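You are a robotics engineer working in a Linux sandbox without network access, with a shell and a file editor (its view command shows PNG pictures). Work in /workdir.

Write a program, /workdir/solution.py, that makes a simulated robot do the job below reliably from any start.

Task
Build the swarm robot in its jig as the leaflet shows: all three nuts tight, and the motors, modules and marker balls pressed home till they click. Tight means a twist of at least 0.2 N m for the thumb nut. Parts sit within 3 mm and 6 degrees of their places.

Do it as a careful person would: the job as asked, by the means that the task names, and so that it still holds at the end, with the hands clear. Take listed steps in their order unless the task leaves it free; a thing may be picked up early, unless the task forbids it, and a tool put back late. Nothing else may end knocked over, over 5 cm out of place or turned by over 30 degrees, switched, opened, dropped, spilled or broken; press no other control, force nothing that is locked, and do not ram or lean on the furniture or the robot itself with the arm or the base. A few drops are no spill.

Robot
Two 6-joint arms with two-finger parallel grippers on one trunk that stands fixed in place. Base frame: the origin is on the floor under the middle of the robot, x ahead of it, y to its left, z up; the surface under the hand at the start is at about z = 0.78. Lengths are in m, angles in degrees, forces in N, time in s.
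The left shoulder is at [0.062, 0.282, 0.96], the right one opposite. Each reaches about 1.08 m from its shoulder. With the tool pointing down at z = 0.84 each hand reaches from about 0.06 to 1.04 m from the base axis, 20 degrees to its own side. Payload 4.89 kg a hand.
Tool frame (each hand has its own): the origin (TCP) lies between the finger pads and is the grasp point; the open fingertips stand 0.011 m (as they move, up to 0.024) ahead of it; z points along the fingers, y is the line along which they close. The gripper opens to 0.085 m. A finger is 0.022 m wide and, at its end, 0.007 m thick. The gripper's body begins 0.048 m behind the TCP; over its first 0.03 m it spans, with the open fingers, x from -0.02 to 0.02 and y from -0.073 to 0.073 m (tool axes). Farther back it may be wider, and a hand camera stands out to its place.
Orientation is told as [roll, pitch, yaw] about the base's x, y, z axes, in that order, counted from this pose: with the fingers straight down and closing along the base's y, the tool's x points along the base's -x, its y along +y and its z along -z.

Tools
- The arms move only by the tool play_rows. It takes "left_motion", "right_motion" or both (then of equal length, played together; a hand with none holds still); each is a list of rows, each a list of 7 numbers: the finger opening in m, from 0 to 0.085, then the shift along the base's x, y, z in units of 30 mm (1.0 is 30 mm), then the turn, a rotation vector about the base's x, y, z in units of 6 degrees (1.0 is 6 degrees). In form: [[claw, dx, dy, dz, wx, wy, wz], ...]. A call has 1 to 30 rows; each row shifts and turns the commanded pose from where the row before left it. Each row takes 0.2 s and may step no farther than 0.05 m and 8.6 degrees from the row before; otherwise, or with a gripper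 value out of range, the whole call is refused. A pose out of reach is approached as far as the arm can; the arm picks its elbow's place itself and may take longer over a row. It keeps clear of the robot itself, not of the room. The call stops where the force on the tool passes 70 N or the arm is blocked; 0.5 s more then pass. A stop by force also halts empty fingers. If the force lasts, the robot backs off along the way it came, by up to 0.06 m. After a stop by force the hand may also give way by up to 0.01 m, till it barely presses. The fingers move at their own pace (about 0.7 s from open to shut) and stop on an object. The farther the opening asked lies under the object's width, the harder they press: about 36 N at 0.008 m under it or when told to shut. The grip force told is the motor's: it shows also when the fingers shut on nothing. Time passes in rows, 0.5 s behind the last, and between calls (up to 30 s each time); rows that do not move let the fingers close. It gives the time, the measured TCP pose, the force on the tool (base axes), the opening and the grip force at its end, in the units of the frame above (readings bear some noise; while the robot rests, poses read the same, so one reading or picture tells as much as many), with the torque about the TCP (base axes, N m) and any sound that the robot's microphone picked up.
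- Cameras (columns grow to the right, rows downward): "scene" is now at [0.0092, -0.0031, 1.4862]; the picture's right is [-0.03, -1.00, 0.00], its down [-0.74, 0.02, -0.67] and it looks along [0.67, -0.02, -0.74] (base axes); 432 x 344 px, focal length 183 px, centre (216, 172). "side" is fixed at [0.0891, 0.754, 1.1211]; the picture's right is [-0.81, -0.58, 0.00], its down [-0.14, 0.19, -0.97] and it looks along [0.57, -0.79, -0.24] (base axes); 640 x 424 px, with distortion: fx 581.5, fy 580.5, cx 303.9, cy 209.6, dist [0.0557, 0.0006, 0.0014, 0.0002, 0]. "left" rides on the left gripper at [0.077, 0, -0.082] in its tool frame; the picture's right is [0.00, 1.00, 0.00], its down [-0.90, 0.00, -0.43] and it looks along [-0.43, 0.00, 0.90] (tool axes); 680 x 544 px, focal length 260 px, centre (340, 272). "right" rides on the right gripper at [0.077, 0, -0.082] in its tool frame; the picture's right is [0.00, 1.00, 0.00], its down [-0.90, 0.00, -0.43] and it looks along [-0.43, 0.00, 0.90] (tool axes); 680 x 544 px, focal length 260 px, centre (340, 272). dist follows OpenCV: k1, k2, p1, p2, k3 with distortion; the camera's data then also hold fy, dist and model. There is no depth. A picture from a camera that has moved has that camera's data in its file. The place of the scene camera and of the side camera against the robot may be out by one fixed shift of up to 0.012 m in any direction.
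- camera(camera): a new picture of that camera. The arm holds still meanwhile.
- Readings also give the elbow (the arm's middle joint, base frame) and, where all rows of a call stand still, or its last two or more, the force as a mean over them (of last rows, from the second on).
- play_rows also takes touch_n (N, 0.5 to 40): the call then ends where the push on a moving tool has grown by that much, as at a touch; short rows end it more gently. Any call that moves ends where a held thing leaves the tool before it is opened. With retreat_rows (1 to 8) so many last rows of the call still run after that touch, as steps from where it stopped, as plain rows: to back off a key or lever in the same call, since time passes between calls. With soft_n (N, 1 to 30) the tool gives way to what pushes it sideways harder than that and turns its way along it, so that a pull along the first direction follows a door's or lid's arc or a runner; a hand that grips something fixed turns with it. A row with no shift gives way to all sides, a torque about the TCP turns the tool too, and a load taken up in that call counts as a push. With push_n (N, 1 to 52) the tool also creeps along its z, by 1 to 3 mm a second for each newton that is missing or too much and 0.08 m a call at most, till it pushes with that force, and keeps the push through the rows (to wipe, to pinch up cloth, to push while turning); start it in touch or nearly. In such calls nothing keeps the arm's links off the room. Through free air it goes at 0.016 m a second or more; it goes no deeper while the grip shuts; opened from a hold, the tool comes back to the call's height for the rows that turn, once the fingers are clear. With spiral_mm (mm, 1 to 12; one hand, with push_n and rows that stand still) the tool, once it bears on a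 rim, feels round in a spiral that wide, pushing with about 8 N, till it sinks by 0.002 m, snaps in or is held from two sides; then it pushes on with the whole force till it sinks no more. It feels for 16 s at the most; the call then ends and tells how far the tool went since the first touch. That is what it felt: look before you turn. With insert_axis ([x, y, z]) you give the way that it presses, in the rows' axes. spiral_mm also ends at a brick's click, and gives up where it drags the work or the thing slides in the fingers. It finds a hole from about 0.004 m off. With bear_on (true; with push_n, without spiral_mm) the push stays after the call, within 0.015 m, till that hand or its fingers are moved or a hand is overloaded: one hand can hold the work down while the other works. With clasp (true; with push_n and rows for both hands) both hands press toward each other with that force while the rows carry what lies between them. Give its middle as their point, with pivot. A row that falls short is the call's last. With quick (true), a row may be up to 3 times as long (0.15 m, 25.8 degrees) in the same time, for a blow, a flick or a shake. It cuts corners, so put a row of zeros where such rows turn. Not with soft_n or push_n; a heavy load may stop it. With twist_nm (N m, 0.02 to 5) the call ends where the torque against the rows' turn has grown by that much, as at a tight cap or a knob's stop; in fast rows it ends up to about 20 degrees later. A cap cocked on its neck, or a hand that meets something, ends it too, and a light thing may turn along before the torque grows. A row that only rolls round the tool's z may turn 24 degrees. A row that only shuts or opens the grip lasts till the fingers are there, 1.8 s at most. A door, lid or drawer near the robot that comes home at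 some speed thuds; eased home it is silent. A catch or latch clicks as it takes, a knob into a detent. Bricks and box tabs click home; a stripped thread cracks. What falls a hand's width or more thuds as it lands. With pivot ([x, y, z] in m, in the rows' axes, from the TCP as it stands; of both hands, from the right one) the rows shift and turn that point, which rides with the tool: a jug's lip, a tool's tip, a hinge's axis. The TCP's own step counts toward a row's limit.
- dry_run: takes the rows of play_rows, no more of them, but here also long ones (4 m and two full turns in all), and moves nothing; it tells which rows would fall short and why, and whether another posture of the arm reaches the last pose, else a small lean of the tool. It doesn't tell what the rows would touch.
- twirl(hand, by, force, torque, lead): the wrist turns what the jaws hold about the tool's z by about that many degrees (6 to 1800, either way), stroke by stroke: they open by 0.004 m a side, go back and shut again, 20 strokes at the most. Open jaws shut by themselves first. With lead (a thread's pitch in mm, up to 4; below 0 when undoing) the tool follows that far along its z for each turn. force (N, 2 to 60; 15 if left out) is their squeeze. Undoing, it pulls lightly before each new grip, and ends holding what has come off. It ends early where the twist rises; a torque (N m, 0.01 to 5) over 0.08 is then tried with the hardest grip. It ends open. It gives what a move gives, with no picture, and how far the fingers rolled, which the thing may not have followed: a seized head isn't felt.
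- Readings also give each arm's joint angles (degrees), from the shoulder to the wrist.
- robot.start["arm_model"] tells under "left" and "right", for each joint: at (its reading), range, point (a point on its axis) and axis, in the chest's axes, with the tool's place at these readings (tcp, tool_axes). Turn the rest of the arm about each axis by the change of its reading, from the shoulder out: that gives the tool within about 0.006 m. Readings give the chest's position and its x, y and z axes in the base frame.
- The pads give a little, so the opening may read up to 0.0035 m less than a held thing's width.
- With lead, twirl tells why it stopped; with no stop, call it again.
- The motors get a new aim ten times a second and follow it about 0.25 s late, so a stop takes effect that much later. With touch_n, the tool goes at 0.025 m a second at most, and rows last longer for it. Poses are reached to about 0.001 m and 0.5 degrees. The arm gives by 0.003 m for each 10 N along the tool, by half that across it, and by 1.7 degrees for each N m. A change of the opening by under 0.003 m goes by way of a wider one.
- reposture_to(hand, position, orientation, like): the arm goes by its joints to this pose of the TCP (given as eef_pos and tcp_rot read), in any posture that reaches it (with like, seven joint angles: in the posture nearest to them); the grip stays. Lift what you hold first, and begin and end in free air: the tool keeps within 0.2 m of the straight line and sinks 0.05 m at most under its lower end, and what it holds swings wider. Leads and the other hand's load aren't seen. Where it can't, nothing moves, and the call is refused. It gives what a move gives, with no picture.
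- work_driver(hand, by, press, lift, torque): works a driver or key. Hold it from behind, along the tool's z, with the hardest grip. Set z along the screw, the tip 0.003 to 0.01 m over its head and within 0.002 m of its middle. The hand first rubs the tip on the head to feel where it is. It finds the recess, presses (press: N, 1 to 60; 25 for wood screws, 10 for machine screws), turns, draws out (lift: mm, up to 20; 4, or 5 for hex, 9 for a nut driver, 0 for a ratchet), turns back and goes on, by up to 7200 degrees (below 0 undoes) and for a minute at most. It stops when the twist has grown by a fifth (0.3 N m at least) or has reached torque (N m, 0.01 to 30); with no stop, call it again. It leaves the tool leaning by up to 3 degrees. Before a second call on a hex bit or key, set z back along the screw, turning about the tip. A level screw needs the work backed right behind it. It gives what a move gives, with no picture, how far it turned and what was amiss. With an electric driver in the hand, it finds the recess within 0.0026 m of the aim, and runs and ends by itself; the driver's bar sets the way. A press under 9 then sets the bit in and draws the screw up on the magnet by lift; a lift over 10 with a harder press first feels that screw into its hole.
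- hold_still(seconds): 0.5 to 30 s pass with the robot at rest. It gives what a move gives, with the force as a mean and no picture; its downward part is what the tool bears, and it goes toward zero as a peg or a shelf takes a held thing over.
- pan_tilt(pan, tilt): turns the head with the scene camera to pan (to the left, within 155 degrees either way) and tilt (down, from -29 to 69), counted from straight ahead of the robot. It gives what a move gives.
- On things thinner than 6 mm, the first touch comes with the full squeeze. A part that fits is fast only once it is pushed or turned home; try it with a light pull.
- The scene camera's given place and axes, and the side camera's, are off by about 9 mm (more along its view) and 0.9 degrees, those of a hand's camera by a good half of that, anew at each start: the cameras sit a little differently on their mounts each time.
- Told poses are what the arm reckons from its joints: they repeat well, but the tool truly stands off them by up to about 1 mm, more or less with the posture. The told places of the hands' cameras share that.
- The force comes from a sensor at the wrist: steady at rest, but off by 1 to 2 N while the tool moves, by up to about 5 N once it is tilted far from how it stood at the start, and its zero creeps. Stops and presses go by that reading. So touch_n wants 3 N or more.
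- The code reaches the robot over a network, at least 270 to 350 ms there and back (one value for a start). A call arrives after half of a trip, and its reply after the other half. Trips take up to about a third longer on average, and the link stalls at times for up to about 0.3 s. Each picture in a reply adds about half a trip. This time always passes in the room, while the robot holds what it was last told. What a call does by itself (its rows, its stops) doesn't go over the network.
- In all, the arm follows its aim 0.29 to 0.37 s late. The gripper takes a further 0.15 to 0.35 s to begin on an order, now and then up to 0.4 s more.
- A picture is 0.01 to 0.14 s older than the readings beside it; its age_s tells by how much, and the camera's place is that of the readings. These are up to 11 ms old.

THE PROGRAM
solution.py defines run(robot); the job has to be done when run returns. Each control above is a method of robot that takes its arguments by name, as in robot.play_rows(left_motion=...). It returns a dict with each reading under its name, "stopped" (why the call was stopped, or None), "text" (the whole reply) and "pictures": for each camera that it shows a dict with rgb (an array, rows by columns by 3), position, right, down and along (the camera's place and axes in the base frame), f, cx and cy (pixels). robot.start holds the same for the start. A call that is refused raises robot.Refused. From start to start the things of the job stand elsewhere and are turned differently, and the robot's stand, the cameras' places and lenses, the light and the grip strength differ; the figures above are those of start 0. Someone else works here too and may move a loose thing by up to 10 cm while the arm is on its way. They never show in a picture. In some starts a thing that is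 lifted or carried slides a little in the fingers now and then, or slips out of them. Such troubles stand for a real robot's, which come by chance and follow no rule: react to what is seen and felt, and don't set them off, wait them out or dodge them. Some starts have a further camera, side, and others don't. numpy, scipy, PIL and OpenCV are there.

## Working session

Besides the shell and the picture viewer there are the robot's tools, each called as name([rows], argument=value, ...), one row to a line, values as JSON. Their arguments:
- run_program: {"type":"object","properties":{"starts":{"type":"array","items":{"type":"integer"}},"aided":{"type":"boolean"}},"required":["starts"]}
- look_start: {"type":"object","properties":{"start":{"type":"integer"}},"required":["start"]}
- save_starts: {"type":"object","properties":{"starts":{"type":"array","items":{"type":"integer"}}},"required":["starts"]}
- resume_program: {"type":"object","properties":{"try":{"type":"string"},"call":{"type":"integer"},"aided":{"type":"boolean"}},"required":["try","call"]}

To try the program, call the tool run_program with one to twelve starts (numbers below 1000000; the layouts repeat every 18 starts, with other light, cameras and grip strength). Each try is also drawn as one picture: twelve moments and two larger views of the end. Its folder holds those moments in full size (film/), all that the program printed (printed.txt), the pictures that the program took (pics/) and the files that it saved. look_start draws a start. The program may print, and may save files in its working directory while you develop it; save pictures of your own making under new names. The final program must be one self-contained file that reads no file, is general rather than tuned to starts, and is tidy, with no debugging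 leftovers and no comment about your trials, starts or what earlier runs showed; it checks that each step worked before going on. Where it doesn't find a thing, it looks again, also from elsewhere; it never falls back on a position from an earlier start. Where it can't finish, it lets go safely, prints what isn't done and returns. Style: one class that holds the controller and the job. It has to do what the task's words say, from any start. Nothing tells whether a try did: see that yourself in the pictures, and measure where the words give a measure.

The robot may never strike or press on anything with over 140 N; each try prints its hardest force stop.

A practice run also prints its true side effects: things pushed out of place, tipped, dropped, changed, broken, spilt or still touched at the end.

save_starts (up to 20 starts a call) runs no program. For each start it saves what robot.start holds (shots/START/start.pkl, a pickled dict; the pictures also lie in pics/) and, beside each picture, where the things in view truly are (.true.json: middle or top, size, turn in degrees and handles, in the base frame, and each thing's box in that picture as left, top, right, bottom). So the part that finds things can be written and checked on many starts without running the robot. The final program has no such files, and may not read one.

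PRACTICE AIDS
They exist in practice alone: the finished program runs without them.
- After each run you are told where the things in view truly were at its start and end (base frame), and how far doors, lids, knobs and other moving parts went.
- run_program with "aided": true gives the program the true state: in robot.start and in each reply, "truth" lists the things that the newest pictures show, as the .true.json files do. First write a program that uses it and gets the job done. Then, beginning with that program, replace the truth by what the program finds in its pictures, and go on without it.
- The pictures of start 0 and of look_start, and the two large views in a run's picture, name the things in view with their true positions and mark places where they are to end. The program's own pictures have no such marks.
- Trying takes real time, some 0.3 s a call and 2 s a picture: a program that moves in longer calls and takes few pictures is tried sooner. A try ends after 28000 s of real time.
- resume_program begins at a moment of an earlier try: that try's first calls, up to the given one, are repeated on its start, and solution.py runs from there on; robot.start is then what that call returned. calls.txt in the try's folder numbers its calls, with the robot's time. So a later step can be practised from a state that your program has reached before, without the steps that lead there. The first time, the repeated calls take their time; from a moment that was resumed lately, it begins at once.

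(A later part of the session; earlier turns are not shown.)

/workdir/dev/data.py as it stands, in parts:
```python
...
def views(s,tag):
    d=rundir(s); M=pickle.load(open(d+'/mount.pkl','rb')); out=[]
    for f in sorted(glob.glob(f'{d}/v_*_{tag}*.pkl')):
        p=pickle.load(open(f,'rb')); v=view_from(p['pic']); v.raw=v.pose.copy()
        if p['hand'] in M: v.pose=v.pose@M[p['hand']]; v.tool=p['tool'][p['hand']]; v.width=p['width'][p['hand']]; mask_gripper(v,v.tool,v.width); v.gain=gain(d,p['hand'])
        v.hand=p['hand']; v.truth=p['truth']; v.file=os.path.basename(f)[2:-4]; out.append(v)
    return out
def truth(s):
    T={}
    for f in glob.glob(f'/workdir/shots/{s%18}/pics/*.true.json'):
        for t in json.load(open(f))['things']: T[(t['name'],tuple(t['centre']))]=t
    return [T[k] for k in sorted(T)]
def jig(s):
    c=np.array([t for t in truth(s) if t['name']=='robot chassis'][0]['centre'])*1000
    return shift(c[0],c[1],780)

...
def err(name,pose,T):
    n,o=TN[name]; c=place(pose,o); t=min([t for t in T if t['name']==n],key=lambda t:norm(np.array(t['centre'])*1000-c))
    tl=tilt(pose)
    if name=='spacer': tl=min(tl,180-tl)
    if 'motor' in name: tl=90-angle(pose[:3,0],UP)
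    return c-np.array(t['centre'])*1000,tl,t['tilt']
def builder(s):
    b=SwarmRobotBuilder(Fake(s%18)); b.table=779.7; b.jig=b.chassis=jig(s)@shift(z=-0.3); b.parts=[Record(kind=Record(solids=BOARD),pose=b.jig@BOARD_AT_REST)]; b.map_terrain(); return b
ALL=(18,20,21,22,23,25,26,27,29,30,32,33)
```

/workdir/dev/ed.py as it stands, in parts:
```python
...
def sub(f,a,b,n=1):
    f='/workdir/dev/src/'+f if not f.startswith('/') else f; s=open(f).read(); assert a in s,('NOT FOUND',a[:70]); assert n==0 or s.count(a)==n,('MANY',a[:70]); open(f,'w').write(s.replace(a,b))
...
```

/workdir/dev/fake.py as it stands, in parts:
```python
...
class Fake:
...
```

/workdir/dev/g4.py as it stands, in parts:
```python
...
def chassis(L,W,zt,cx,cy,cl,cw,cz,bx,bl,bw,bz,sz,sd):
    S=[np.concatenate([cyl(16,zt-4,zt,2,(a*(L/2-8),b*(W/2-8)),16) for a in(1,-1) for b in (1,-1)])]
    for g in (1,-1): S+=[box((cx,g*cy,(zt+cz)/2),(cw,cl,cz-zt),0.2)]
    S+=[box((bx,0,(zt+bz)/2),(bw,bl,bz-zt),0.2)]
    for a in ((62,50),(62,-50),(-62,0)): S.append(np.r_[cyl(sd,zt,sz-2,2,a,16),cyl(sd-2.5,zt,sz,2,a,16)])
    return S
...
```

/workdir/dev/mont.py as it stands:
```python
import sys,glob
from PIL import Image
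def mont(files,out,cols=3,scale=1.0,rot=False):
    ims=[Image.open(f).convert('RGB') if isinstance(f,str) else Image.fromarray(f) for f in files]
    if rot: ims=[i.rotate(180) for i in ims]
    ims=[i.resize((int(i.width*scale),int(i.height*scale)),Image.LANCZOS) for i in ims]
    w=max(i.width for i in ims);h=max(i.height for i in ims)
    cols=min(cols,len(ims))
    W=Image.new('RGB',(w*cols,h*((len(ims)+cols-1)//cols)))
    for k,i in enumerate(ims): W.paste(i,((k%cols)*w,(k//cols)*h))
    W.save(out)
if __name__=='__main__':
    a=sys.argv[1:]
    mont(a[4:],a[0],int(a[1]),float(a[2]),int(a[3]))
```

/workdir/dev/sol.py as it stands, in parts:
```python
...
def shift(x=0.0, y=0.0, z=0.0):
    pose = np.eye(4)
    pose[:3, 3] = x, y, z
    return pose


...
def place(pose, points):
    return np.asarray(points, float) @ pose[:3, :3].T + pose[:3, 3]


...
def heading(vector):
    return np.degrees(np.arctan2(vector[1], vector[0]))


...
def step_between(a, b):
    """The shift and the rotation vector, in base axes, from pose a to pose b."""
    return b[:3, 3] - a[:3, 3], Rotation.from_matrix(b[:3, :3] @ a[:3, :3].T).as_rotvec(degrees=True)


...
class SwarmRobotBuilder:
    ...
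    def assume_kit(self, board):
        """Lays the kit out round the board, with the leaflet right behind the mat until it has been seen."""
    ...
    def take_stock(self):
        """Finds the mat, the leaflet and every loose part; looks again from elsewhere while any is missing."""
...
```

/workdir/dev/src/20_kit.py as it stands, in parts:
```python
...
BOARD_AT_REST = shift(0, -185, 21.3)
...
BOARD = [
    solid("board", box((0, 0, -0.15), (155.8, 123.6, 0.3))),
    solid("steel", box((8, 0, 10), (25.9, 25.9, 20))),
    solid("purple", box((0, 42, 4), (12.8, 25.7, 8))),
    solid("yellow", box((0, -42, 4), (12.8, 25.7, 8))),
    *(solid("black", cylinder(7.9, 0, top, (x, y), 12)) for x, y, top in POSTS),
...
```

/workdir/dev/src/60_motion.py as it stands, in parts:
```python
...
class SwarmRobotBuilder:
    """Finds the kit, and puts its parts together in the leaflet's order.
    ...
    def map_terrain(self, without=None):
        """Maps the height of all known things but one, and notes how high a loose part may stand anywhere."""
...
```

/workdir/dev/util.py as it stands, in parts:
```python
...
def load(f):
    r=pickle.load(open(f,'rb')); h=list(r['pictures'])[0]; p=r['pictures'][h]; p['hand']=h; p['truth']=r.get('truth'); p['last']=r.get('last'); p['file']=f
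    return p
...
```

```bash
cd /workdir && cat dev/src/70_finding.py dev/src/80_handling.py
```

```text
    # ------------------------------------------------------------ finding the kit

    def spot_board(self, pan, tilt_down):
        """Where the head camera, turned this way, sees a green patch as large as the board."""
        self.take_in(self.robot.pan_tilt(pan=pan, tilt=tilt_down))
        view = view_from(self.robot.camera(camera="scene")["pictures"]["scene"])
        view.gain = white_balance(view.rgb)
        area = plane_grid(shift(650, 0, self.table + BOARD_AT_REST[2, 3]), 350, 600, 5)
        green = cv2.GaussianBlur(sample(share_of("board", view.rgb * view.gain), project(view, area)), (0, 0), 9)
        self.note("green", green.max())  #DEV
        if green.max() < 0.15:
            raise RuntimeError("the circuit board is not in sight")
        return area[np.unravel_index(green.argmax(), green.shape)]

    def assume_kit(self, board):
        """Lays the kit out round the board, with the leaflet right behind the mat until it has been seen."""
        self.jig = moved_to(turn(z=heading(board[:3, 0])), board[:3, 3]) @ inv(BOARD_AT_REST)
        self.table, self.leaflet = self.jig[2, 3], self.jig @ shift(140, -50)
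        self.chassis = Record(kind=Record(name="chassis", solids=CHASSIS), pose=self.jig, home=True)
        self.board = Record(kind=KINDS["circuit board"], pose=self.jig @ BOARD_AT_REST, home=False, fast=False)
        self.parts = [self.chassis, self.board]
        self.map_terrain()

    def calibrate(self, hand, spot):
        """Works out how a hand's camera sits on its mount, from the gold rings of the board that lies at the spot."""
        overview = self.look_at(hand, spot, 240, (0, -0.15), 15)
        board, _ = find_rings(overview, shift(*spot), 60, range(0, 360, 3))
        self.assume_kit(board)
        sightings = []
        for roll, lean, slope in ((-100, 25, (0.2, -0.3)), (-50, 0, (-0.3, -0.35)), (0, 30, (0, -0.25)),
                                  (50, 0, (0.3, -0.35)), (100, 25, (-0.2, -0.3))):
            view = self.look_at(hand, board[:3, 3], 170, slope, lean, roll)
            sightings.append((view, find_rings(view, board, 25, (-2, 0, 2))[1]))
        mount, board, misfit = solve_mount(sightings, board)
        self.note("mount", hand, [len(rings) for _, rings in sightings], np.r_[step_between(np.eye(4), mount)], misfit)  #DEV
        if sum(len(rings) for _, rings in sightings) < 10 or misfit > 0.3:
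            raise RuntimeError("the board's gold rings are not seen clearly")
        self.camera[hand].mount = self.camera[hand].mount @ mount
        self.assume_kit(board)

    def find_kit(self):
        for hand in HANDS:
            self.park(hand)
        for pan, tilt_down in ((0, 48), (30, 42), (-30, 42), (0, 60)):
            try:
                spot = self.spot_board(pan, tilt_down)
                for hand in self.eyes:
                    self.calibrate(hand, spot)
                return
            except RuntimeError as setback:
                print(f"Looking again: {setback}.")
        raise RuntimeError("the kit was not found")

    def eye_for(self, point):
        """The hand with a usable camera whose shoulder is nearest to the point."""
        return min(self.eyes, key=lambda hand: norm(self.arm[hand].base - point))

    def survey(self, height=180, lean=0.0):
        """Views that cover the mat and the table round it, every spot from several places."""
        views = []
        for side in (-1, 1):
            hand = self.eye_for(place(self.jig, (0, side * 400, 0)))
            for x, y in ((-70, 70), (110, 70), (110, 250), (110, 430), (-70, 430), (-70, 250)):
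                views.append(self.look_at(hand, place(self.jig, (x, side * y, 0)), height, (0, 0), lean))
        return views

    def whole_table(self, margin):
        return plane_grid(self.jig, 130 + margin, 440 + margin, 3)

    def take_stock(self):
        """Finds the mat, the leaflet and every loose part; looks again from elsewhere while any is missing."""
        views = self.survey()
        self.jig = fitted(MAT, self.jig, views, (3, 2, 1), (2, 2, FIXED, FIXED, FIXED, 1), 8.0)
        self.leaflet = leaflet_pose(views, self.jig)
        self.refit(self.chassis, views_of(views, self.jig[:3, 3]), 3)
        for height, lean, margin in ((150, 15, 55), (210, -8, 90), (165, 25, 130)):
            for kind in KINDS.values():
                self.map_terrain()
                missing = self.missing(kind)
                for score, pose in self.search(kind, views, self.whole_table(margin), missing, 6 + 6 * missing):
                    self.parts.append(Record(kind=kind, pose=pose, home=False, fast=False))
                    self.note("stock", score, part=self.parts[-1], start=True)  #DEV
            self.map_terrain()
            if not any(map(self.missing, KINDS.values())):
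                break
            views = self.survey(height, lean)

    def missing(self, kind):
        return sum(step.kind is kind for step in STEPS) - sum(part.kind is kind for part in self.parts)

    # ------------------------------------------------------------ finding a part

    def screened(self, solids, pose, without=None):
        """The solids, followed by those of the parts nearby that may hide them."""
        reach = max(norm(block.points, axis=1).max() for block in solids) + 45
        lowest = min(place(pose, block.points)[:, 2].min() for block in solids)
        blocks = [place(part.pose, block.points) for part in self.parts if part is not without
                  for block in part.kind.solids]
        return solids + [solid(None, place(inv(pose), points)) for points in blocks
                         if points[:, 2].max() > lowest + 2 and norm((points.mean(0) - pose[:3, 3])[:2]) < reach]

    def refit(self, plate, views, freedom):
        """Brings the pose of the chassis or the board up to date, and tells how it has moved."""
        before = plate.pose
        plate.pose = fitted(self.screened(plate.kind.solids, before, plate), before, views,
                            [leeway for leeway in (6, 4, 2.5, 1.5, 1, 0.6) if leeway < freedom],
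                            (freedom, freedom, 1, FIXED, FIXED, freedom / 2), 3.0)
        self.note("refit", np.r_[step_between(before, plate.pose)][[0, 1, 2, 5]], part=plate)  #DEV
        return plate.pose @ inv(before)

    def follow_assembly(self, views):
        """Brings the poses of all that has been put together up to date."""
        top = self.board if self.board.home else self.chassis
        motion = self.refit(top, views, 7 if len(views) > 1 else 3)
        for part in self.parts:
            if part.home and part is not top:
                part.pose = motion @ part.pose
        if top is self.board and len(views) > 1:
            self.refit(self.chassis, views, 2)
        if distance(self.chassis.pose, self.jig) > 4:
            self.jig = moved_to(self.chassis.pose, (*self.chassis.pose[:2, 3], self.table))

    def settled(self, kind, pose, views):
        """How sure it is that a part rests at about this pose, and its exact pose."""
        pose = fitted(kind.solids, pose, views)
        rest = min(kind.rests, key=lambda rest: angle(rest[2, :3], pose[2, :3]))
        level = np.ptp(self.ground(place(pose, kind.cover), 1)) < 1
        if angle(rest[2, :3], pose[2, :3]) < (500 if level else 50) / kind.radius:
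            pose = pose @ turn(*swing(rest[2, :3], pose[2, :3]))
            pose = fitted(kind.solids, pose, views, (1, 0.6), (3, 3, 3, FIXED, FIXED, 10))
        cover = place(pose, kind.cover)
        floating = (cover[:, 2] - self.ground(cover, 1)).min()
        sunk = (self.ground(cover, -3) - cover[:, 2]).max()
        return likeness(kind.solids, pose, views) - 0.03 * np.clip(max(floating, sunk) - 2, 0, 8), pose

    def identify(self, kind, views, spot):
        """How sure it is that a part of this kind rests near the spot, and its pose."""
        views = views_of(views, spot)
        if len(views) < 2:
            return 0.0, None
        low, high = np.percentile(self.ground(plane_grid(shift(*spot), kind.radius, kind.radius, 2)), (15, 80))
        floors = np.linspace(low, high, min(round((high - low) / 4.5), 4) + 1)
        best, guesses = (0.0, None), rough_poses(kind, views, spot, floors)
        for _ in range(3):
            score, pose = max((self.settled(kind, guess, views) for guess in guesses), key=FIRST)
            improved, best = score > max(best[0] + 0.02, 0.8 * DOUBTFUL), max(best, (score, pose), key=FIRST)
            if not improved:
                break
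            guesses = [pose @ turn(*axis * max(8, 45 - 1.4 * kind.radius)) for axis in np.r_[np.eye(3), -np.eye(3)]]
        return best

    def search(self, kind, views, area, wanted, tries, sought=None):
        """Scores and poses of the likeliest parts of a kind within a grid of points, apart from known ones."""
        if not wanted:
            return []
        area[..., 2] = self.ground(area, -3) + 12
        hope = promise(kind.solids[0].colour, views, area)
        hope *= np.where(self.ground(area, 8) > self.table + MAT_TOP + 1, 0.15, 1.0)
        hope = cv2.GaussianBlur(hope, (0, 0), kind.radius / 4 / norm(area[0, 0, :2] - area[0, 1, :2]))
        known = [part.pose for part in self.parts if part is not sought]
        found = []
        for _ in range(tries):
            spot = area[np.unravel_index(hope.argmax(), hope.shape)]
            if hope.max() < 0.003 or sum(score > SURE for score, _ in found) >= wanted:
                break
            score, pose = self.identify(kind, views, spot)
            hope *= np.interp(norm((area - spot)[..., :2], axis=2), (15, 32), (0, 1))
            if score > DOUBTFUL and all(distance(pose, there) > 11 for there in known):
                hope[norm((area - pose[:3, 3])[..., :2], axis=2) < kind.radius + 4] *= score < SURE
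                rivals = [entry for entry in found if distance(entry[1], pose) < 14] + [(score, pose)]
                found = [entry for entry in found if distance(entry[1], pose) >= 14] + [max(rivals, key=FIRST)]
        return sorted(found, key=FIRST, reverse=True)[:wanted]

    def close_views(self, point, height, roll=0.0, hand=None):
        """Views of a point from three sides."""
        self.map_terrain()
        hand = hand if hand in self.eyes else self.eye_for(point)
        return [self.look_at(hand, point, height, slope, 10, roll) for slope in ((-0.6, -0.3), (0.6, -0.3), (0, 0.25))]

    def locate(self, part, views=None):
        """Gets a loose part's exact pose from close by; if it has moved, the search widens until it is found."""
        kind, misses = part.kind, 0
        for turns in range(7):
            spot = np.r_[part.pose[:2, 3], min(part.pose[2, 3], self.ground_under(part) + 15)]
            views = views or self.close_views(spot, max(150, 1.8 * kind.radius), (0, 30, -30)[turns % 3])
            self.map_terrain(without=part)
            found = self.search(kind, views, plane_grid(shift(*spot), 24, 24, 3), 1, 3, part)
            if not found or found[0][0] < LIKELY:
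                found += self.search(kind, views, plane_grid(shift(*spot), 150, 150, 3), 1, 14, part)
            score, pose = max(found, key=FIRST, default=(0.0, part.pose))
            part.pose = pose
            self.note("locate", score, part=part)  #DEV
            if score > (DOUBTFUL if misses > 1 else LIKELY):
                if norm((pose[:3, 3] - spot)[:2]) < 35:
                    return views
            else:
                misses += 1
                self.search_widely(part, spot, misses)
            views = None
        raise RuntimeError("it was not found")

    def ground_under(self, part):
        self.map_terrain(without=part)
        return self.ground(part.pose[:3, 3], -3)

    def search_widely(self, part, spot, misses):
        """Looks for a lost part all round the spot where it was, and after that over the whole table."""
        self.map_terrain()
        if misses == 1:
            hand, area = self.eye_for(spot), plane_grid(shift(*spot), 190, 190, 3)
            views = [self.look_at(hand, spot + (x * 70, x * y * 80, 0), 170, (0, -0.1)) for x, y in CORNERS]
        else:
            views, area = self.survey(130 + 20 * misses, 30 - 10 * misses), self.whole_table(140)
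        self.map_terrain(without=part)
        for _, pose in self.search(part.kind, views, area, 1, 40, part):
            part.pose = pose

    def check_neighbours(self, part, views):
        """Finds anew the other loose parts near this one that the views don't show where they were."""
        for neighbour in self.loose_parts():
            showing = views_of(views, neighbour.pose[:3, 3])
            if neighbour is not part and len(showing) > 1 and distance(neighbour.pose, part.pose) < 160:
                solids = self.screened(neighbour.kind.solids, neighbour.pose, neighbour)
                pose = fitted(solids, neighbour.pose, showing, (2, 1.2, 0.7), spacing=3.0)
                score = likeness(solids, pose, showing)
                self.note("neighbour", score, part=neighbour, quiet=score > 0.35)  #DEV
                if score < 0.75 * DOUBTFUL:
                    self.locate(neighbour)

    # ------------------------------------------------------------ choosing a grip

    def awkwardness(self, hand, pose, width, spread):
        """The cost of having the fingers at this pose, open by `spread` more than the width; infinite if they can't be."""
        if not (self.reaches(hand, pose) and self.reaches(hand, shift(z=55) @ pose, 5)):
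            return np.inf
        fingers, body = (place(pose, points) for points in gripper_points(width + spread))
        fingers = np.r_[fingers, place(pose, gripper_points(width)[0])]
        if self.headroom(fingers, 1) < 1.5 or self.headroom(body, 8) < 4:
            return np.inf
        stance = posture(self.arm[hand], pose)
        return (25 * (self.headroom(fingers, 3) < 1.5) + 4 * (self.headroom(fingers, 8) < 1.5)
                + 6 * (self.headroom(body, 14) < 12) + (stance.roll / 80) ** 2 + 200 / stance.slack)

    def grips(self, part):
        """The ways to hold a part as it lies, the best first; a slanting grip serves only to stand it up."""
        kind, grips = part.kind, []
        poses = [part.pose @ turn(x=flip) for flip in kind.flips]
        for pose in [pose for pose in poses if tilt(pose) < min(map(tilt, poses)) + 20]:
            if kind.spins is ALL_ROUND:
                pose = moved_to(turn(z=heading(pose[:3, 2])) @ turn(y=tilt(pose)), pose[:3, 3])
            for (yaw, width), slant in itertools.product(kind.widths.items(), range(-135, 136, 15)):
                frame = shift(*kind.hold) @ turn(z=yaw) @ turn(y=slant) @ FINGERS_DOWN
                rest = turn(y=-90 * np.sign(slant) * (abs(slant) > 100)) @ turn(z=-yaw) @ kind.rests[0]
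                leans = np.array([180 - tilt(pose @ frame), 180 - tilt(rest @ frame)])
                if leans.max() > 62 or abs((pose @ frame)[2, 1]) > 0.35 or 60 < abs(slant) < 100:
                    continue
                cost = 40 * (slant != 0) + 80 * (abs(slant) > 100) + leans @ leans / 300 + 30 * abs((pose @ frame)[2, 1])
                for aside, depth in itertools.product((0, -3, 3, -6, 6), (6, 4.5, 3)):
                    grips.append(Record(pose=pose, tool=frame @ shift(aside, 0, depth - fingertip(width)), width=width,
                                        rest=rest, cost=cost + aside ** 2 / 4 + 2 * (6 - depth) ** 2,
                                        square=slant == 0 and (aside == 0 or kind.fastening != "thread")))
        return sorted(grips, key=lambda grip: grip.cost)

    def seat(self, step):
        return (self.board if step.base == "board" else self.chassis).pose @ step.pose

    def best_spin(self, hand, grip, step):
        """The cost of taking a part so held to its seat, and the spin that it is best given there."""
        return min((self.awkwardness(hand, self.seat(step) @ turn(z=spin) @ grip.tool, grip.width, 9), spin)
                   for spin in step.kind.spins)

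    def free_spots(self, part, step):
        """Level places on the mat from which a hand can take the part on to its seat, with their costs."""
        spots = plane_grid(self.jig @ shift(z=MAT_TOP), 108, 372, 12).reshape(-1, 3)
        radius = round(norm(part.kind.cover[:, :2], axis=1).max())
        crowding = sum(self.ground(spots, radius + room) > self.ground(spots, -radius - room) for room in (4, 14, 30))
        costs = 10 * crowding + norm(spots - part.pose[:3, 3], axis=1) / 40 + norm(spots - self.jig[:3, 3], axis=1) / 40
        over = shift(z=85) @ FINGERS_DOWN
        able = [hand for hand in HANDS if self.reaches(hand, shift(*self.seat(step)[:3, 3]) @ over)]
        chosen = []
        for index in np.argsort(costs):
            spot = spots[index]
            if (crowding[index] < 3 and len(chosen) < 14 and all(norm(spot - there) > 45 for _, there in chosen)
                    and any(self.reaches(hand, shift(*spot) @ over, 25) for hand in able)):
                chosen.append((costs[index], spot))
        return chosen

    def best_spot(self, hand, grip, spots):
        """The cost of putting a part so held down at one of the spots, and its pose there."""
        best = np.inf, None
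        for (cost, spot), rest in itertools.product(spots, spun(grip.rest, 30)):
            if cost < best[0]:
                pose = shift(*spot - UP * place(rest, grip.cover)[:, 2].min()) @ rest
                best = min(best, (cost + self.awkwardness(hand, pose @ grip.tool, grip.width, 16), pose), key=FIRST)
        return best

    def plan(self, part, step, failed):
        """Chooses hand and grip, and whether the part goes to its seat or is first put down elsewhere.

        Grips like the failed ones are avoided.
        """
        self.map_terrain(without=part)
        spots = functools.cache(lambda: self.free_spots(part, step))
        choices = [(grip.cost + 30 * detour, grip, detour) for grip in self.grips(part)
                   for detour in (False, True) if detour or grip.square]
        best = Record(cost=np.inf)
        for (cost, grip, detour), hand in itertools.product(sorted(choices, key=FIRST), HANDS):
            if cost >= best.cost:
                break
            tool = grip.pose @ grip.tool
            taking, spread = min((self.awkwardness(hand, tool, grip.width, gap) + 16 - gap, gap) for gap in (16, 8))
            cost += taking + sum(15 for plan in failed if plan.hand == hand and distance(plan.tool, tool) < 30
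                                 and norm(step_between(plan.tool, tool)[1]) < 25)
            if cost < best.cost:
                giving, goal = (self.best_spot(hand, changed(grip, cover=part.kind.cover), spots()) if detour
                                else self.best_spin(hand, grip, step))
                if cost + giving < best.cost:
                    best = Record(cost=cost + giving, hand=hand, grip=grip, tool=tool, spread=spread,
                                  detour=detour, goal=goal)
        if best.cost == np.inf:
            raise RuntimeError("no hand can get at it")
        return best

    # ------------------------------------------------------------ handling a part

    def pick_up(self, part, plan):
        """Grips the part as planned, after a last look to see that it is still there."""
        hand, grip, solids = plan.hand, plan.grip, part.kind.solids
        opening = grip.width + plan.spread
        self.map_terrain()
        self.park(other(hand))
        self.travel(hand, shift(z=26) @ plan.tool, opening)
        view = self.look(hand)
        pose = fitted(solids, grip.pose, [view], (2, 1.2, 0.8, 0.6), (2, 2, 0.1, FIXED, FIXED, 2))
        score = likeness(solids, pose, [view])
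        self.note("last look", score, step_between(grip.pose, pose)[0], part=changed(part, pose=pose))  #DEV
        if hand not in self.eyes:
            pose = grip.pose
        elif score < 0.7 * DOUBTFUL or distance(pose, grip.pose) > 4:
            raise RuntimeError("it is no longer where it was")
        goal = pose @ grip.tool
        self.nudge(hand, shift(z=22) @ goal)
        self.lower(hand, self.tool[hand][2, 3] - goal[2, 3], 3.5)
        if self.tool[hand][2, 3] > goal[2, 3] + 2:
            raise RuntimeError("a finger met something on the way down")
        self.stay(hand, 3, opening=grip.width - 9)
        self.note("gripped", self.width[hand], step_between(goal, self.tool[hand])[0])  #DEV
        if not -4 < self.width[hand] - grip.width < 2.5:
            self.stay(hand, 3, opening=opening)
            raise RuntimeError("the fingers did not close on it")
        in_hand = inv(self.tool[hand]) @ pose
        self.load[hand] = Record(part=part, in_hand=moved_to(in_hand, in_hand[:3, 3] * (1, 0, 1)), grip=grip)
        self.map_terrain(without=part)
        self.move(hand, [shift(z=12) @ self.aim[hand]], 4.0)

    def let_go(self, hand, spread=9):
        """Opens the fingers a little and lifts them straight off."""
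        self.load[hand] = None
        self.stay(hand, 3, opening=self.width[hand] + spread + 1)
        self.move(hand, [shift(z=24) @ self.aim[hand]], GENTLE)
        self.map_terrain()

    def check_load(self, hand, view):
        """Measures how the held part sits between the pads, where it may have slid or turned."""
        load, tool = self.load[hand], self.tool[hand]
        views = [changed(view, pose=inv(tool) @ view.pose)]
        before = load.in_hand  #DEV
        load.in_hand = fitted(load.part.kind.solids, load.in_hand, views, (2.5, 1.5, 1, 0.6), (0.5, 0.5, 0.5, 0.3, 0.5, 0.3))
        load.part.pose = tool @ load.in_hand
        self.note("in hand", likeness(load.part.kind.solids, load.in_hand, views), np.r_[step_between(before, load.in_hand)], part=load.part, held=before)  #DEV

    def set_down(self, hand, pose):
        load = self.load[hand]
        self.travel(hand, shift(z=12) @ pose @ inv(load.in_hand))
        self.check_load(hand, self.look(hand))
        self.nudge(hand, shift(z=6) @ pose @ inv(load.in_hand))
        self.lower(hand, 10, 1.0)
        self.note("set down", step_between(pose, load.part.pose)[0])  #DEV
        self.let_go(hand, 15)

    def line_up(self, hand, step, spin):
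        """Holds the part just over its seat, with both measured in the same picture."""
        def over_seat(gap):
            return shift(z=step.kind.entry + gap) @ self.seat(step) @ turn(z=spin) @ inv(self.load[hand].in_hand)

        self.travel(hand, over_seat(10))
        view = self.look(hand)
        self.check_load(hand, view)
        if hand in self.eyes:
            self.follow_assembly([view])
        self.nudge(hand, over_seat(4))
        self.note("lined up", np.r_[step_between(over_seat(4), self.tool[hand])])  #DEV

    def insert(self, hand, step, spin):
        """Lowers the held part into its seat, feels for the way in if it sticks, and fastens it."""
        part, kind = self.load[hand].part, step.kind
        clicks = kind.fastening == "click"

        def height():
            return part.pose[2, 3] - self.seat(step)[2, 3] - THREAD_LENGTH * (kind.fastening == "thread")

        def is_in():
            self.note("height", height(), self.heard)  #DEV
            return "snap" in self.heard if clicks else height() < 1.8

        self.line_up(hand, step, spin)
        self.heard = ""
        try:
            self.lower(hand, height() + 3, 2.0)
            if clicks and not is_in():
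                self.stay(hand, 5, push_n=26)
            if not is_in():
                self.stay(hand, 5, push_n=30 if clicks else 10, spiral_mm=4)
                is_in()  #DEV
        finally:
            part.fast = clicks and "snap" in self.heard
        if kind.fastening == "thread":
            self.tighten(hand, part)
        self.let_go(hand)

    def tighten(self, hand, nut):
        """Twirls a nut down its stud until the twist rises to the torque that it needs."""
        self.load[hand], rolled = None, 0.0
        while not nut.fast and rolled < 1.6 * 360 * THREAD_LENGTH / THREAD_PITCH:
            reply = self.robot.twirl(hand=hand, by=1800, force=20, torque=NUT_TORQUE, lead=THREAD_PITCH)
            stopped = self.take_in(reply)
            self.aim[hand], self.opening[hand] = self.tool[hand], self.width[hand]
            nut.fast = "rose to the torque" in stopped
            if stopped and not nut.fast:
                raise RuntimeError(f"twirling was stopped ({stopped})")
            rolled += max(abs(float(reply["fingers rolled"])), 90)

    def finish_in_place(self, part, step):
        """Fastens a part that sits in its seat but was let go before it clicked or was tight."""
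        nut = step.kind.fastening == "thread"
        top = step.kind.hold[2] - 6 if nut else step.kind.solids[0].points[:, 2].max()
        grip = Record(tool=shift(z=top + fingertip(0)) @ FINGERS_DOWN, width=25 * nut)
        (_, spin), hand = min((self.best_spin(hand, grip, step), hand) for hand in HANDS)
        tool = moved_to(self.seat(step), part.pose[:3, 3]) @ turn(z=spin) @ grip.tool
        self.map_terrain()
        self.park(other(hand))
        self.travel(hand, shift(z=15) @ tool, 38 * nut)
        self.nudge(hand, shift(z=12) @ tool)
        self.heard = ""
        self.lower(hand, 12 if nut else 15, 2.0)
        if nut:
            self.tighten(hand, part)
        else:
            self.stay(hand, 6, push_n=38)
            part.fast = "snap" in self.heard
        self.let_go(hand)
        return hand

    # ------------------------------------------------------------ the job

    def inspect(self, part, step, views):
        """How high the part stands in its seat, or None if the views don't show it there."""
        kind, seat = part.kind, self.seat(step)
        found = []
        for height in (0, min(kind.entry, 6)):
            guess = shift(z=height) @ seat
            pose = fitted(self.screened(kind.solids, guess, part), guess, views, (2, 1.4, 1, 0.6), (3, 3, 4, 1, 1, 3))
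            found.append((likeness(self.screened(kind.solids, pose, part), pose, views), pose))
        score, pose = max(found, key=FIRST)
        offset = pose[:3, 3] - seat[:3, 3]
        self.note("inspect", [entry[0] for entry in found], offset, tilt(pose), part=changed(part, pose=pose))  #DEV
        if score < DOUBTFUL or norm(offset[:2]) > 2.8 or tilt(pose) > 5:
            return None
        part.pose = pose
        return offset[2]

    def carry_out(self, step):
        """Does one step of the leaflet, and tries again until the cameras show the part home."""
        choice = [part for part in self.loose_parts() if part.kind is step.kind]
        if not choice:
            raise RuntimeError(f"no {step.kind.name} was found")
        part, hand, failed = min(choice, key=lambda part: distance(part.pose, self.seat(step))), None, []
        for _ in range(ATTEMPTS):
            plan = views = None
            try:
                if norm((part.pose - self.seat(step))[:2, 3]) < 25:
                    views = self.close_views(self.seat(step)[:3, 3], 160, hand=hand)
                    self.follow_assembly(views)
                    height = self.inspect(part, step, views)
                    if height is not None and step.kind.fastening and not part.fast:
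                        self.map_terrain(without=part)
                        hand = self.finish_in_place(part, step)
                        continue
                    if height is not None and height < 2:
                        part.home = True
                        return
                self.check_neighbours(part, self.locate(part, views))
                plan = self.plan(part, step, failed)
                self.note("plan", plan=plan)  #DEV
                hand, part.fast = plan.hand, False
                self.pick_up(part, plan)
                if plan.detour:
                    self.set_down(hand, plan.goal)
                else:
                    self.insert(hand, step, plan.goal)
            except (RuntimeError, self.robot.Refused) as setback:
                print(f"Trying the {step.kind.name} again: {setback}.")
                self.note("SETBACK", setback)  #DEV
                failed += [plan] if plan else []
                self.empty_hands(step)
        raise RuntimeError(f"the {step.kind.name} could not be fitted")

    def empty_hands(self, step):
        """Puts whatever a hand still holds down on the mat."""
        for hand, load in self.load.items():
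            if load:
                grip = changed(load.grip, tool=inv(load.in_hand), cover=load.part.kind.cover)
                _, pose = self.best_spot(hand, grip, self.free_spots(load.part, step))
                with contextlib.suppress(RuntimeError, self.robot.Refused):
                    self.set_down(hand, load.grip.pose if pose is None else pose)

    def build(self):
        """Does the leaflet's steps in order, takes the hands clear, and prints what isn't done."""
        to_do = list(STEPS)
        try:
            self.find_kit()
            self.take_stock()
            while to_do:
                self.note("STEP", to_do[0].kind.name, step=to_do[0])  #DEV
                self.carry_out(to_do[0])
                to_do.pop(0)
        except (RuntimeError, self.robot.Refused) as trouble:
            print(f"Stopping: {trouble}.")
        self.map_terrain()
        for hand in HANDS:
            with contextlib.suppress(RuntimeError, self.robot.Refused):
                self.park(hand)
        print("Not done: " + ", ".join(step.kind.name for step in to_do) + "." if to_do else "The swarm robot is built.")


def run(robot):
    SwarmRobotBuilder(robot).build()
```

```bash
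cd /workdir && cat dev/logw.py dev/data.py dev/fake.py dev/ed.py dev/build.sh dev/t7.py
```

```text
# ---- development wrapper: logs calls, notes and errors against the truth (if any)
import pickle, json, glob, os, re, time, traceback, resource
TN={'chassis':('robot chassis',(0,0,43)),'red motor':('gear motor',(0.6,0,0)),'blue motor':('gear motor',(0.6,0,0)),'battery':('battery pack',(0,0,0)),'radio module':('radio module',(0,0,-3)),'sensor module':('sensor module',(0,0,-3)),'thumb nut':('thumb nut',(0,0,-1.5)),'marker ball':('marker ball',(0,0,-3.5)),'spacer':('spacer',(0,0,0)),'circuit board':('circuit board',(0,0,18.5))}
class Spy:
    def __init__(s,r): s.r=r; s.start=r.start; s.Refused=r.Refused; s.n=0; s.truth=None; s.t=0; s.f=open('moves.txt','w',buffering=1)
    def __getattr__(s,k):
        def call(**a):
            s.n+=1; r=getattr(s.r,k)(**a); s.t=r.get('t',s.t)
            if k=='camera': s.truth=r.get('truth'); return r
            h=a.get('hand') or ('left' if 'left_motion' in a else 'right')
            ex={q:v for q,v in r.items() if v is not None and q not in ('t','text','truth','pictures') and not q.startswith(('left_','right_','chest','head')) and 'allow a turn' not in q}
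            print(s.n,s.t,k,{q:(len(v) if q.endswith('motion') else v) for q,v in a.items()},r[h+'_eef_pos'],r[h+'_tcp_rot'],'F',r[h+'_force'],'Tz',r[h+'_torque'][2],'g',r[h+'_grip_width'],r[h+'_finger_force'],ex or '',file=s.f)
            return r
        return call
def fmt(w):
    if isinstance(w,(float,np.floating)): return '%.2f'%w
    if isinstance(w,np.ndarray): return '('+' '.join('%.1f'%x for x in w)+')'
    if isinstance(w,list): return '['+' '.join(map(fmt,w))+']'
    return str(w)
class Logged(SwarmRobotBuilder):
    log=None
    def note(s,*words,view=None,hand=None,part=None,start=False,quiet=False,plan=None,step=None,held=None):
        R=s.robot; s.log=s.log or open('log.txt','w',buffering=1); words=list(words)
        if view is not None:
            L=s.load[hand]; d={k:v for k,v in vars(view).items() if k not in('rgb','clear')}
            d.update(png=cv2.imencode('.png',view.rgb,[cv2.IMWRITE_PNG_COMPRESSION,1])[1],hand=hand,tool=s.tool[hand],width=s.width[hand],truth=R.truth,load=L and (L.part.kind.name,L.in_hand),parts=[(p.kind.name,p.pose,p.home) for p in s.parts],jig=s.jig,leaflet=s.leaflet,table=s.table)
            pickle.dump(d,open('w_%04d.pkl'%R.n,'wb')); return
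        if quiet: return
        if step is not None:
            pickle.dump(dict(camera={h:vars(c) for h,c in s.camera.items()},eyes=s.eyes,parts=[(p.kind.name,p.pose,p.home) for p in s.parts],jig=s.jig,leaflet=s.leaflet,table=s.table,step=[q is step for q in ALLSTEPS].index(True)),open('state_%04d.pkl'%R.n,'wb'))
            words+=['t=%d cpu=%d'%(R.t,time.process_time())]
        if plan is not None: words+=[plan.hand,'cost',plan.cost,plan.grip.cost,'lean',round(180-tilt(plan.tool)),'roll',round(posture(s.arm[plan.hand],plan.tool).roll),'spread',plan.spread,'DETOUR '+fmt(place(inv(s.jig),plan.goal[:3,3])) if plan.detour else plan.goal]
        if part is not None:
            n,o=TN[part.kind.name]; c=place(part.pose,o); T=R.truth or []
            if start:
                lay=int(re.search(r'start(\d+)',os.getcwd()).group(1))%18; T=[t for f in glob.glob(f'/workdir/shots/{lay}/pics/*.true.json') for t in json.load(open(f))['things']]
            T=[t for t in T if t['name']==n]
            if words[0] in('stock','locate','neighbour'): words+=[part.kind.name,'at',place(inv(s.jig),part.pose[:3,3])]
            if T:
                t=min(T,key=lambda t:norm(np.array(t['centre'])*1000-c)); words+=['err',c-np.array(t['centre'])*1000,'tilt %d/%d'%(round(tilt(part.pose)),t['tilt'])]
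            else: words+=['tilt %d'%round(tilt(part.pose))]
        print(R.n,*map(fmt,words),file=s.log)
ALLSTEPS=list(STEPS)
def run(robot):
    t0=time.time(); b=Logged(Spy(robot))
    try: b.build()
    except Exception: traceback.print_exc(); b.note('CRASH',traceback.format_exc())
    b.note('END t=%d real=%d cpu=%d mem=%d'%(b.robot.t,time.time()-t0,time.process_time(),resource.getrusage(0).ru_maxrss/1000))
import sys,glob,pickle,json,os,re,time
sys.path.insert(0,'/workdir/dev')
from sol import *
from mont import mont
np.set_printoptions(suppress=True,precision=2,linewidth=200)
def rundir(s): return sorted(d for d in glob.glob(f'/workdir/runs/*_start{s}') if os.path.exists(d+'/mount.pkl') and glob.glob(d+'/v_*close*'))[-1]
def views(s,tag):
    d=rundir(s); M=pickle.load(open(d+'/mount.pkl','rb')); out=[]
    for f in sorted(glob.glob(f'{d}/v_*_{tag}*.pkl')):
        p=pickle.load(open(f,'rb')); v=view_from(p['pic']); v.raw=v.pose.copy()
        if p['hand'] in M: v.pose=v.pose@M[p['hand']]; v.tool=p['tool'][p['hand']]; v.width=p['width'][p['hand']]; mask_gripper(v,v.tool,v.width); v.gain=gain(d,p['hand'])
        v.hand=p['hand']; v.truth=p['truth']; v.file=os.path.basename(f)[2:-4]; out.append(v)
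    return out
def truth(s):
    T={}
    for f in glob.glob(f'/workdir/shots/{s%18}/pics/*.true.json'):
        for t in json.load(open(f))['things']: T[(t['name'],tuple(t['centre']))]=t
    return [T[k] for k in sorted(T)]
def jig(s):
    c=np.array([t for t in truth(s) if t['name']=='robot chassis'][0]['centre'])*1000
    return shift(c[0],c[1],780)

@functools.cache
def gain(d,h): return white_balance(cv2.imread(f'{d}/pics/000_{h}.png')[...,::-1])
def tile(v,c,r,size,things=(),txt=None,sp=None):
    z=unit(c-v.pose[:3,3]); x=unit(np.cross(z,UP+[0.01,0,0])); F=shift(*c); F[:3,0]=np.cross(z,x); F[:3,1]=x
    im=sample(v.rgb,project(v,plane_grid(F,r,r,2*r/(size-1))),cv2.INTER_CUBIC); im=np.ascontiguousarray((255*(im/255)**0.75).astype(np.uint8))
    d=norm(c-v.pose[:3,3])
    for S,pose in things:
        l=outline(S,pose,v,sp or r*10/size); q=l.points[l.seen]-v.pose[:3,3]; q=q/(q@z)[:,None]*d
        for u in (q@F[:3,[1,0]]/r+1)*(size-1)/2: cv2.circle(im,tuple((u*16).astype(int)),8,(0,255,255),-1,cv2.LINE_AA,4)
    if txt: cv2.putText(im,txt,(2,11),0,0.38,(255,255,0),1,cv2.LINE_AA)
    return im
def seeing(V,c,n=4,m=20):
    ok=[v for v in V if sample(v.clear,project(v,c+m*np.r_[np.eye(3),-np.eye(3)]),cv2.INTER_NEAREST).all()]
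    return sorted(ok,key=lambda v:norm(v.pose[:3,3]-c))[:n]
from fake import Fake
TN={'red motor':('gear motor',(0.6,0,0)),'blue motor':('gear motor',(0.6,0,0)),'battery':('battery pack',(0,0,0)),'radio module':('radio module',(0,0,-3)),'sensor module':('sensor module',(0,0,-3)),'nut':('thumb nut',(0,0,-1.5)),'ball':('marker ball',(0,0,-3.5)),'spacer':('spacer',(0,0,0)),'board':('circuit board',(0,0,18.5))}
def err(name,pose,T):
    n,o=TN[name]; c=place(pose,o); t=min([t for t in T if t['name']==n],key=lambda t:norm(np.array(t['centre'])*1000-c))
    tl=tilt(pose)
    if name=='spacer': tl=min(tl,180-tl)
    if 'motor' in name: tl=90-angle(pose[:3,0],UP)
    return c-np.array(t['centre'])*1000,tl,t['tilt']
def builder(s):
    b=SwarmRobotBuilder(Fake(s%18)); b.table=779.7; b.jig=b.chassis=jig(s)@shift(z=-0.3); b.parts=[Record(kind=Record(solids=BOARD),pose=b.jig@BOARD_AT_REST)]; b.map_terrain(); return b
ALL=(18,20,21,22,23,25,26,27,29,30,32,33)
"""Kinematics-only stand-in for the robot, to catch plain bugs before a run."""
import pickle,numpy as np,copy
from scipy.spatial.transform import Rotation as Rot
class Fake:
    class Refused(Exception): pass
    def __init__(s,n):
        s.start=pickle.load(open(f'/workdir/shots/{n}/start.pkl','rb')); s.d=copy.deepcopy(s.start); s.t=0
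    def play_rows(s,**k):
        for h in ('left','right'):
            rows=k.get(h+'_motion') or []
            assert len(rows)<=30
            for r in rows:
                assert np.linalg.norm(r[1:4])*30<=50 and np.linalg.norm(r[4:])*6<=8.6,r
                s.d[h+'_eef_pos']=list(np.array(s.d[h+'_eef_pos'])+np.array(r[1:4])*0.03)
                s.d[h+'_tcp_rot']=list((Rot.from_rotvec(np.array(r[4:])*6,degrees=True)*Rot.from_euler('xyz',s.d[h+'_tcp_rot'],degrees=True)).as_euler('xyz',degrees=True)); s.d[h+'_grip_width']=r[0]; s.t+=0.2
            if rows: s.t+=0.9; print(h,len(rows),np.round(s.d[h+'_eef_pos'],3),np.round(s.d[h+'_tcp_rot']),round(s.t))
        return s.d
    def camera(s,camera): return {'pictures':{camera:s.start['pictures'][camera]}}
import re
def sub(f,a,b,n=1):
    f='/workdir/dev/src/'+f if not f.startswith('/') else f; s=open(f).read(); assert a in s,('NOT FOUND',a[:70]); assert n==0 or s.count(a)==n,('MANY',a[:70]); open(f,'w').write(s.replace(a,b))
def redef(f,text):
    """replace a whole function or method by name"""
    f='/workdir/dev/src/'+f; s=open(f).read(); text=text.strip('\n')+'\n'; ind,name=re.match(r'( *)def (\w+)',text).groups()
    m=re.search(r'^%sdef %s\(.*?\n(?=\n*(?:\Z|^ {0,%d}\S))'%(ind,name,len(ind)),s,re.S|re.M); assert m,name
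    open(f,'w').write(s[:m.start()]+text+s[m.end():])
#!/bin/bash
cd /workdir; cat dev/src/*.py > dev/sol.py; cat dev/sol.py "$@" > solution.py; python3 -m py_compile solution.py; rm -rf __pycache__
from data import *
from multiprocessing import Pool
def one(s):
    b=builder(s); V=views(s,'survey'); T=truth(s); t0=time.process_time(); out=f'{s}:'; bad=[]
    for k in KINDS.values():
        b.trace=[]; F=b.search(k,V,plane_grid(b.jig@shift(-5,0),180,510,3),k.count,2+6*k.count if k.name in('ball','spacer') else 2+2*k.count); out+=f' |{k.name[:3]}({len(b.trace)})'
        for sc,p in F:
            e,t1,t2=err(k.name,p,T); wrong=norm(e)>2.8 or (abs(t1-t2)>10 and not('motor' in k.name and t2>80))
            likeness(k.solids,p,views_of(V,p[:3,3])); out+=' %.2f'%sc+('/%.2f'%likeness.last if likeness.last<0.45 else '')+(f'!{e.round()}{t1:.0f}/{t2}' if wrong else ''); b.parts.append(Record(kind=k,pose=p))
        f=[sc for n,h,sc,sp,p in b.trace if p is not None and norm(err(k.name,p,T)[0])>8]
        bad+=[(sc,[tile(v,p[:3,3],k.radius+10,155,[(k.solids,p)],f'{s} {n} {sc:.2f}',3) for v in views_of(V,sp)[:2]]) for n,h,sc,sp,p in b.trace if p is not None and norm(err(k.name,p,T)[0])>8 and s!=20]
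        if f: out+=' f%.2f'%max(f)
        if len(F)<k.count: out+=' MISS'
        b.map_terrain()
    return out+' %.0fs'%(time.process_time()-t0),bad
if __name__=='__main__':
  with Pool(2) as p:
    B=[]
    for r,bad in p.imap(one,[int(a) for a in sys.argv[1:]] or ALL): print(r); B+=bad
  B.sort(key=lambda a:-a[0]); mont(sum([a[1] for a in B[:18]],[]),'../pics/m.png',12)
```

```bash
cd /workdir/dev && export OMP_NUM_THREADS=1 OPENBLAS_NUM_THREADS=1 && python3 - <<'E'
from ed import *
f='/workdir/dev/data.py'
sub(f,"'nut':('thumb nut',(0,0,-1.5)),'ball':('marker ball',(0,0,-3.5)),'spacer':('spacer',(0,0,0)),'board':","'thumb nut':('thumb nut',(0,0,-1.5)),'marker ball':('marker ball',(0,0,-3.5)),'spacer':('spacer',(0,0,0)),'chassis':('robot chassis',(0,0,43)),'circuit board':")
sub(f,"b=SwarmRobotBuilder(Fake(s%18)); b.table=779.7; b.jig=b.chassis=jig(s)@shift(z=-0.3); b.parts=[Record(kind=Record(solids=BOARD),pose=b.jig@BOARD_AT_REST)]; b.map_terrain(); return b","b=SwarmRobotBuilder(Fake(s%18)); b.assume_kit(jig(s)@BOARD_AT_REST); return b")
sub(f,"q=l.points[l.seen]-","q=l.points-")
E
cat > t13.py <<'E'
from data import *
from multiprocessing import Pool
def one(s):
    b=builder(s); V=views(s,'survey'); T=truth(s); t0=time.process_time(); out=f'{s}:'
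    n=[0]
    def survey(*a): n[0]+=1; return V
    b.survey=survey
    def note(*w,part=None,**k):
        nonlocal out
        if w[0]=='stock':
            e,t1,t2=err(part.kind.name,part.pose,T); out+=' %s%.2f'%(part.kind.name[:2],w[1])+(f'!{e.round()}' if norm(e)>3 else '')
    b.note=note; b.take_stock()
    L=[t for t in T if 'leaflet' in t['name']][0]
    out+=f'\n   surveys {n[0]} cpu {time.process_time()-t0:.0f} jig {np.r_[step_between(jig(s),b.jig)].round(1)} ch {np.r_[step_between(jig(s),b.chassis.pose)].round(1)} leaflet {(place(b.leaflet,(96,0,0))[:2]-np.array(L["centre"][:2])*1000).round()} yaw {heading(b.leaflet[:3,0]):.0f}/{L.get("yaw",L.get("turn"))}'
    pickle.dump(dict(parts=[(p.kind.name,p.pose) for p in b.parts[2:]],leaflet=b.leaflet),open(f'/tmp/stock{s}.pkl','wb'))
    return out
if __name__=='__main__':
  with Pool(2) as p:
    for r in p.imap(one,[int(a) for a in sys.argv[1:]] or ALL): print(r)
E
./build.sh && time python3 t13.py
```

```text
multiprocessing.pool.RemoteTraceback: 
"""
Traceback (most recent call last):
  File "/workdir/dev/t13.py", line 13, in one
    L=[t for t in T if 'leaflet' in t['name']][0]
      ~~~~~~~~~~~~~~~~~~~~~~~~~~~~~~~~~~~~~~~~^^^
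IndexError: list index out of range
"""

The above exception was the direct cause of the following exception:

Traceback (most recent call last):
  File "/workdir/dev/t13.py", line 19, in <module>
    for r in p.imap(one,[int(a) for a in sys.argv[1:]] or ALL): print(r)
             ~~~~~~^^^^^^^^^^^^^^^^^^^^^^^^^^^^^^^^^^^^^^^^^^^
IndexError: list index out of range

real	0m18.806s
user	0m35.473s
sys	0m1.084s
```

```bash
cd /workdir/dev && export OMP_NUM_THREADS=1 OPENBLAS_NUM_THREADS=1 && python3 -c "
from data import *
for t in truth(0): print({k:v for k,v in t.items() if k not in('box',)})
" | awk '!s[$2 $3]++' | cut -c1-330
```

```text
{'name': 'battery pack', 'centre': [0.685, 0.324, 0.8], 'size': [0.072, 0.034, 0.022], 'yaw': -166.0, 'tilt': 0, 'foot_top_z': [0.789, 0.811]}
{'name': 'circuit board', 'centre': [0.68, -0.205, 0.82], 'size': [0.124, 0.156, 0.041], 'yaw': -90.0, 'tilt': 0, 'foot_top_z': [0.799, 0.84]}
{'name': 'gear motor', 'centre': [0.541, 0.307, 0.801], 'size': [0.065, 0.044, 0.044], 'yaw': -165.0, 'tilt': 21, 'foot_top_z': [0.769, 0.833]}
{'name': 'marker ball', 'centre': [0.642, -0.357, 0.802], 'size': [0.019, 0.019, 0.026], 'yaw': 110.0, 'tilt': 0, 'foot_top_z': [0.789, 0.815]}
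{'name': 'radio module', 'centre': [0.54, 0.178, 0.794], 'size': [0.024, 0.013, 0.028], 'yaw': 73.0, 'tilt': 0, 'foot_top_z': [0.78, 0.808]}
{'name': 'robot chassis', 'centre': [0.68, -0.02, 0.823], 'size': [0.128, 0.16, 0.06], 'yaw': -90.0, 'tilt': 0, 'foot_top_z': [0.793, 0.853]}
{'name': 'sensor module', 'centre': [0.779, -0.438, 0.794], 'size': [0.024, 0.013, 0.028], 'yaw': -168.0, 'tilt': 0, 'foot_top_z': [0.78, 0.808]}
{'name': 'spacer', 'centre': [0.788, 0.052, 0.807], 'size': [0.014, 0.013, 0.036], 'yaw': -62.0, 'tilt': 0, 'foot_top_z': [0.789, 0.825]}
{'name': 'thumb nut', 'centre': [0.52, -0.046, 0.787], 'size': [0.026, 0.025, 0.014], 'yaw': -125.0, 'tilt': 0, 'foot_top_z': [0.78, 0.794]}
```

```bash
cd /workdir/dev && export OMP_NUM_THREADS=1 OPENBLAS_NUM_THREADS=1 && grep -l -i "leaflet\|card" ../shots/0/pics/*.json; python3 -c "
import json
d=json.load(open('/workdir/shots/0/pics/000_scene.true.json')); print(d.keys()); print({k:v for k,v in d.items() if k!='things'}); print(set(t['name'] for t in d['things']))" | cut -c1-1500; cat t12.py | head -30
```

```text
dict_keys(['time_s', 'things'])
{'time_s': 0.0}
{'battery pack', 'spacer', 'thumb nut', 'radio module', 'gear motor', 'sensor module', 'circuit board', 'robot chassis', 'marker ball'}
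from shape import *
SHEET=[solid('paper',box((0.5,0,150),(1,360,300))@turn(y=29.7)[:3,:3].T)]
def find(V,J):
    edge=np.array([(0,y,0) for y in range(-160,161,40)]+[(0,s*180,z) for s in (-1,1) for z in range(20,120,20)])
    inward=np.array([(0,0,7)]*9+[(0,-s*7,0) for s in (-1,1) for z in range(5)])
    pairs=place(turn(y=29.7),np.stack([edge+inward,edge-inward]))
    G=plane_grid(J@shift(220),90,240,4).reshape(-1,3); best=(-9,None)
    L=[np.log(cv2.blur(v.rgb,(3,3)).mean(2,np.float32)+10) for v in V]
    for yaw in range(-21,22,3):
        P=G[:,None,None]+place(moved_to(J,0)@turn(z=yaw),pairs); tot=0
        for v,l in zip(V,L):
            uv=project(v,P); tot=tot+(np.clip(sample(l,uv[:,0])-sample(l,uv[:,1]),-0.3,0.3)*sample(v.clear,uv[:,0])*sample(v.clear,uv[:,1])).sum(1)
        if tot.max()>best[0]: best=(tot.max(),moved_to(J@turn(z=yaw),G[tot.argmax()]))
    return best
sets=[]
for s in ALL:
    V=views(s,'survey'); V=[V[i] for i in (0,1,2,6,7,8)]; t0=time.time(); sc,p=find(V,jig(s)); p=fitted(SHEET,p,V,(5,3,2),(8,8,.1,.1,.1,5),6)
    tr=[t for v in views(s,'') for t in v.truth if 'leaf' in t['name']][:1]
    print(s,round(sc,1),place(inv(jig(s)),p[:3,3]),round(heading(p[:3,0]),1),round(time.time()-t0,1),[(place(inv(p),np.array(t['centre'])*1000),t['yaw']+90,t['size']) for t in tr])
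    sets.append([V,p])
    if s==18: P=p
o=[]
for f in sorted(glob.glob('../runs/002_start0/p_*')):
    v=view_from(pickle.load(open(f,'rb'))['pictures']['right']); F=P@turn(y=29.7)@shift(0,0,200)@turn(y=90)
    o.append((norm(v.pose[:3,3]-F[:3,3])+1000*(project(v,F[:3,3])[1]>330),sample(v.rgb,project(v,plane_grid(F,70,185,0.25)[:,::-1]),cv2.INTER_CUBIC)))
mont([min(o,key=FIRST)[1]],'../pics/m.png',1)
```

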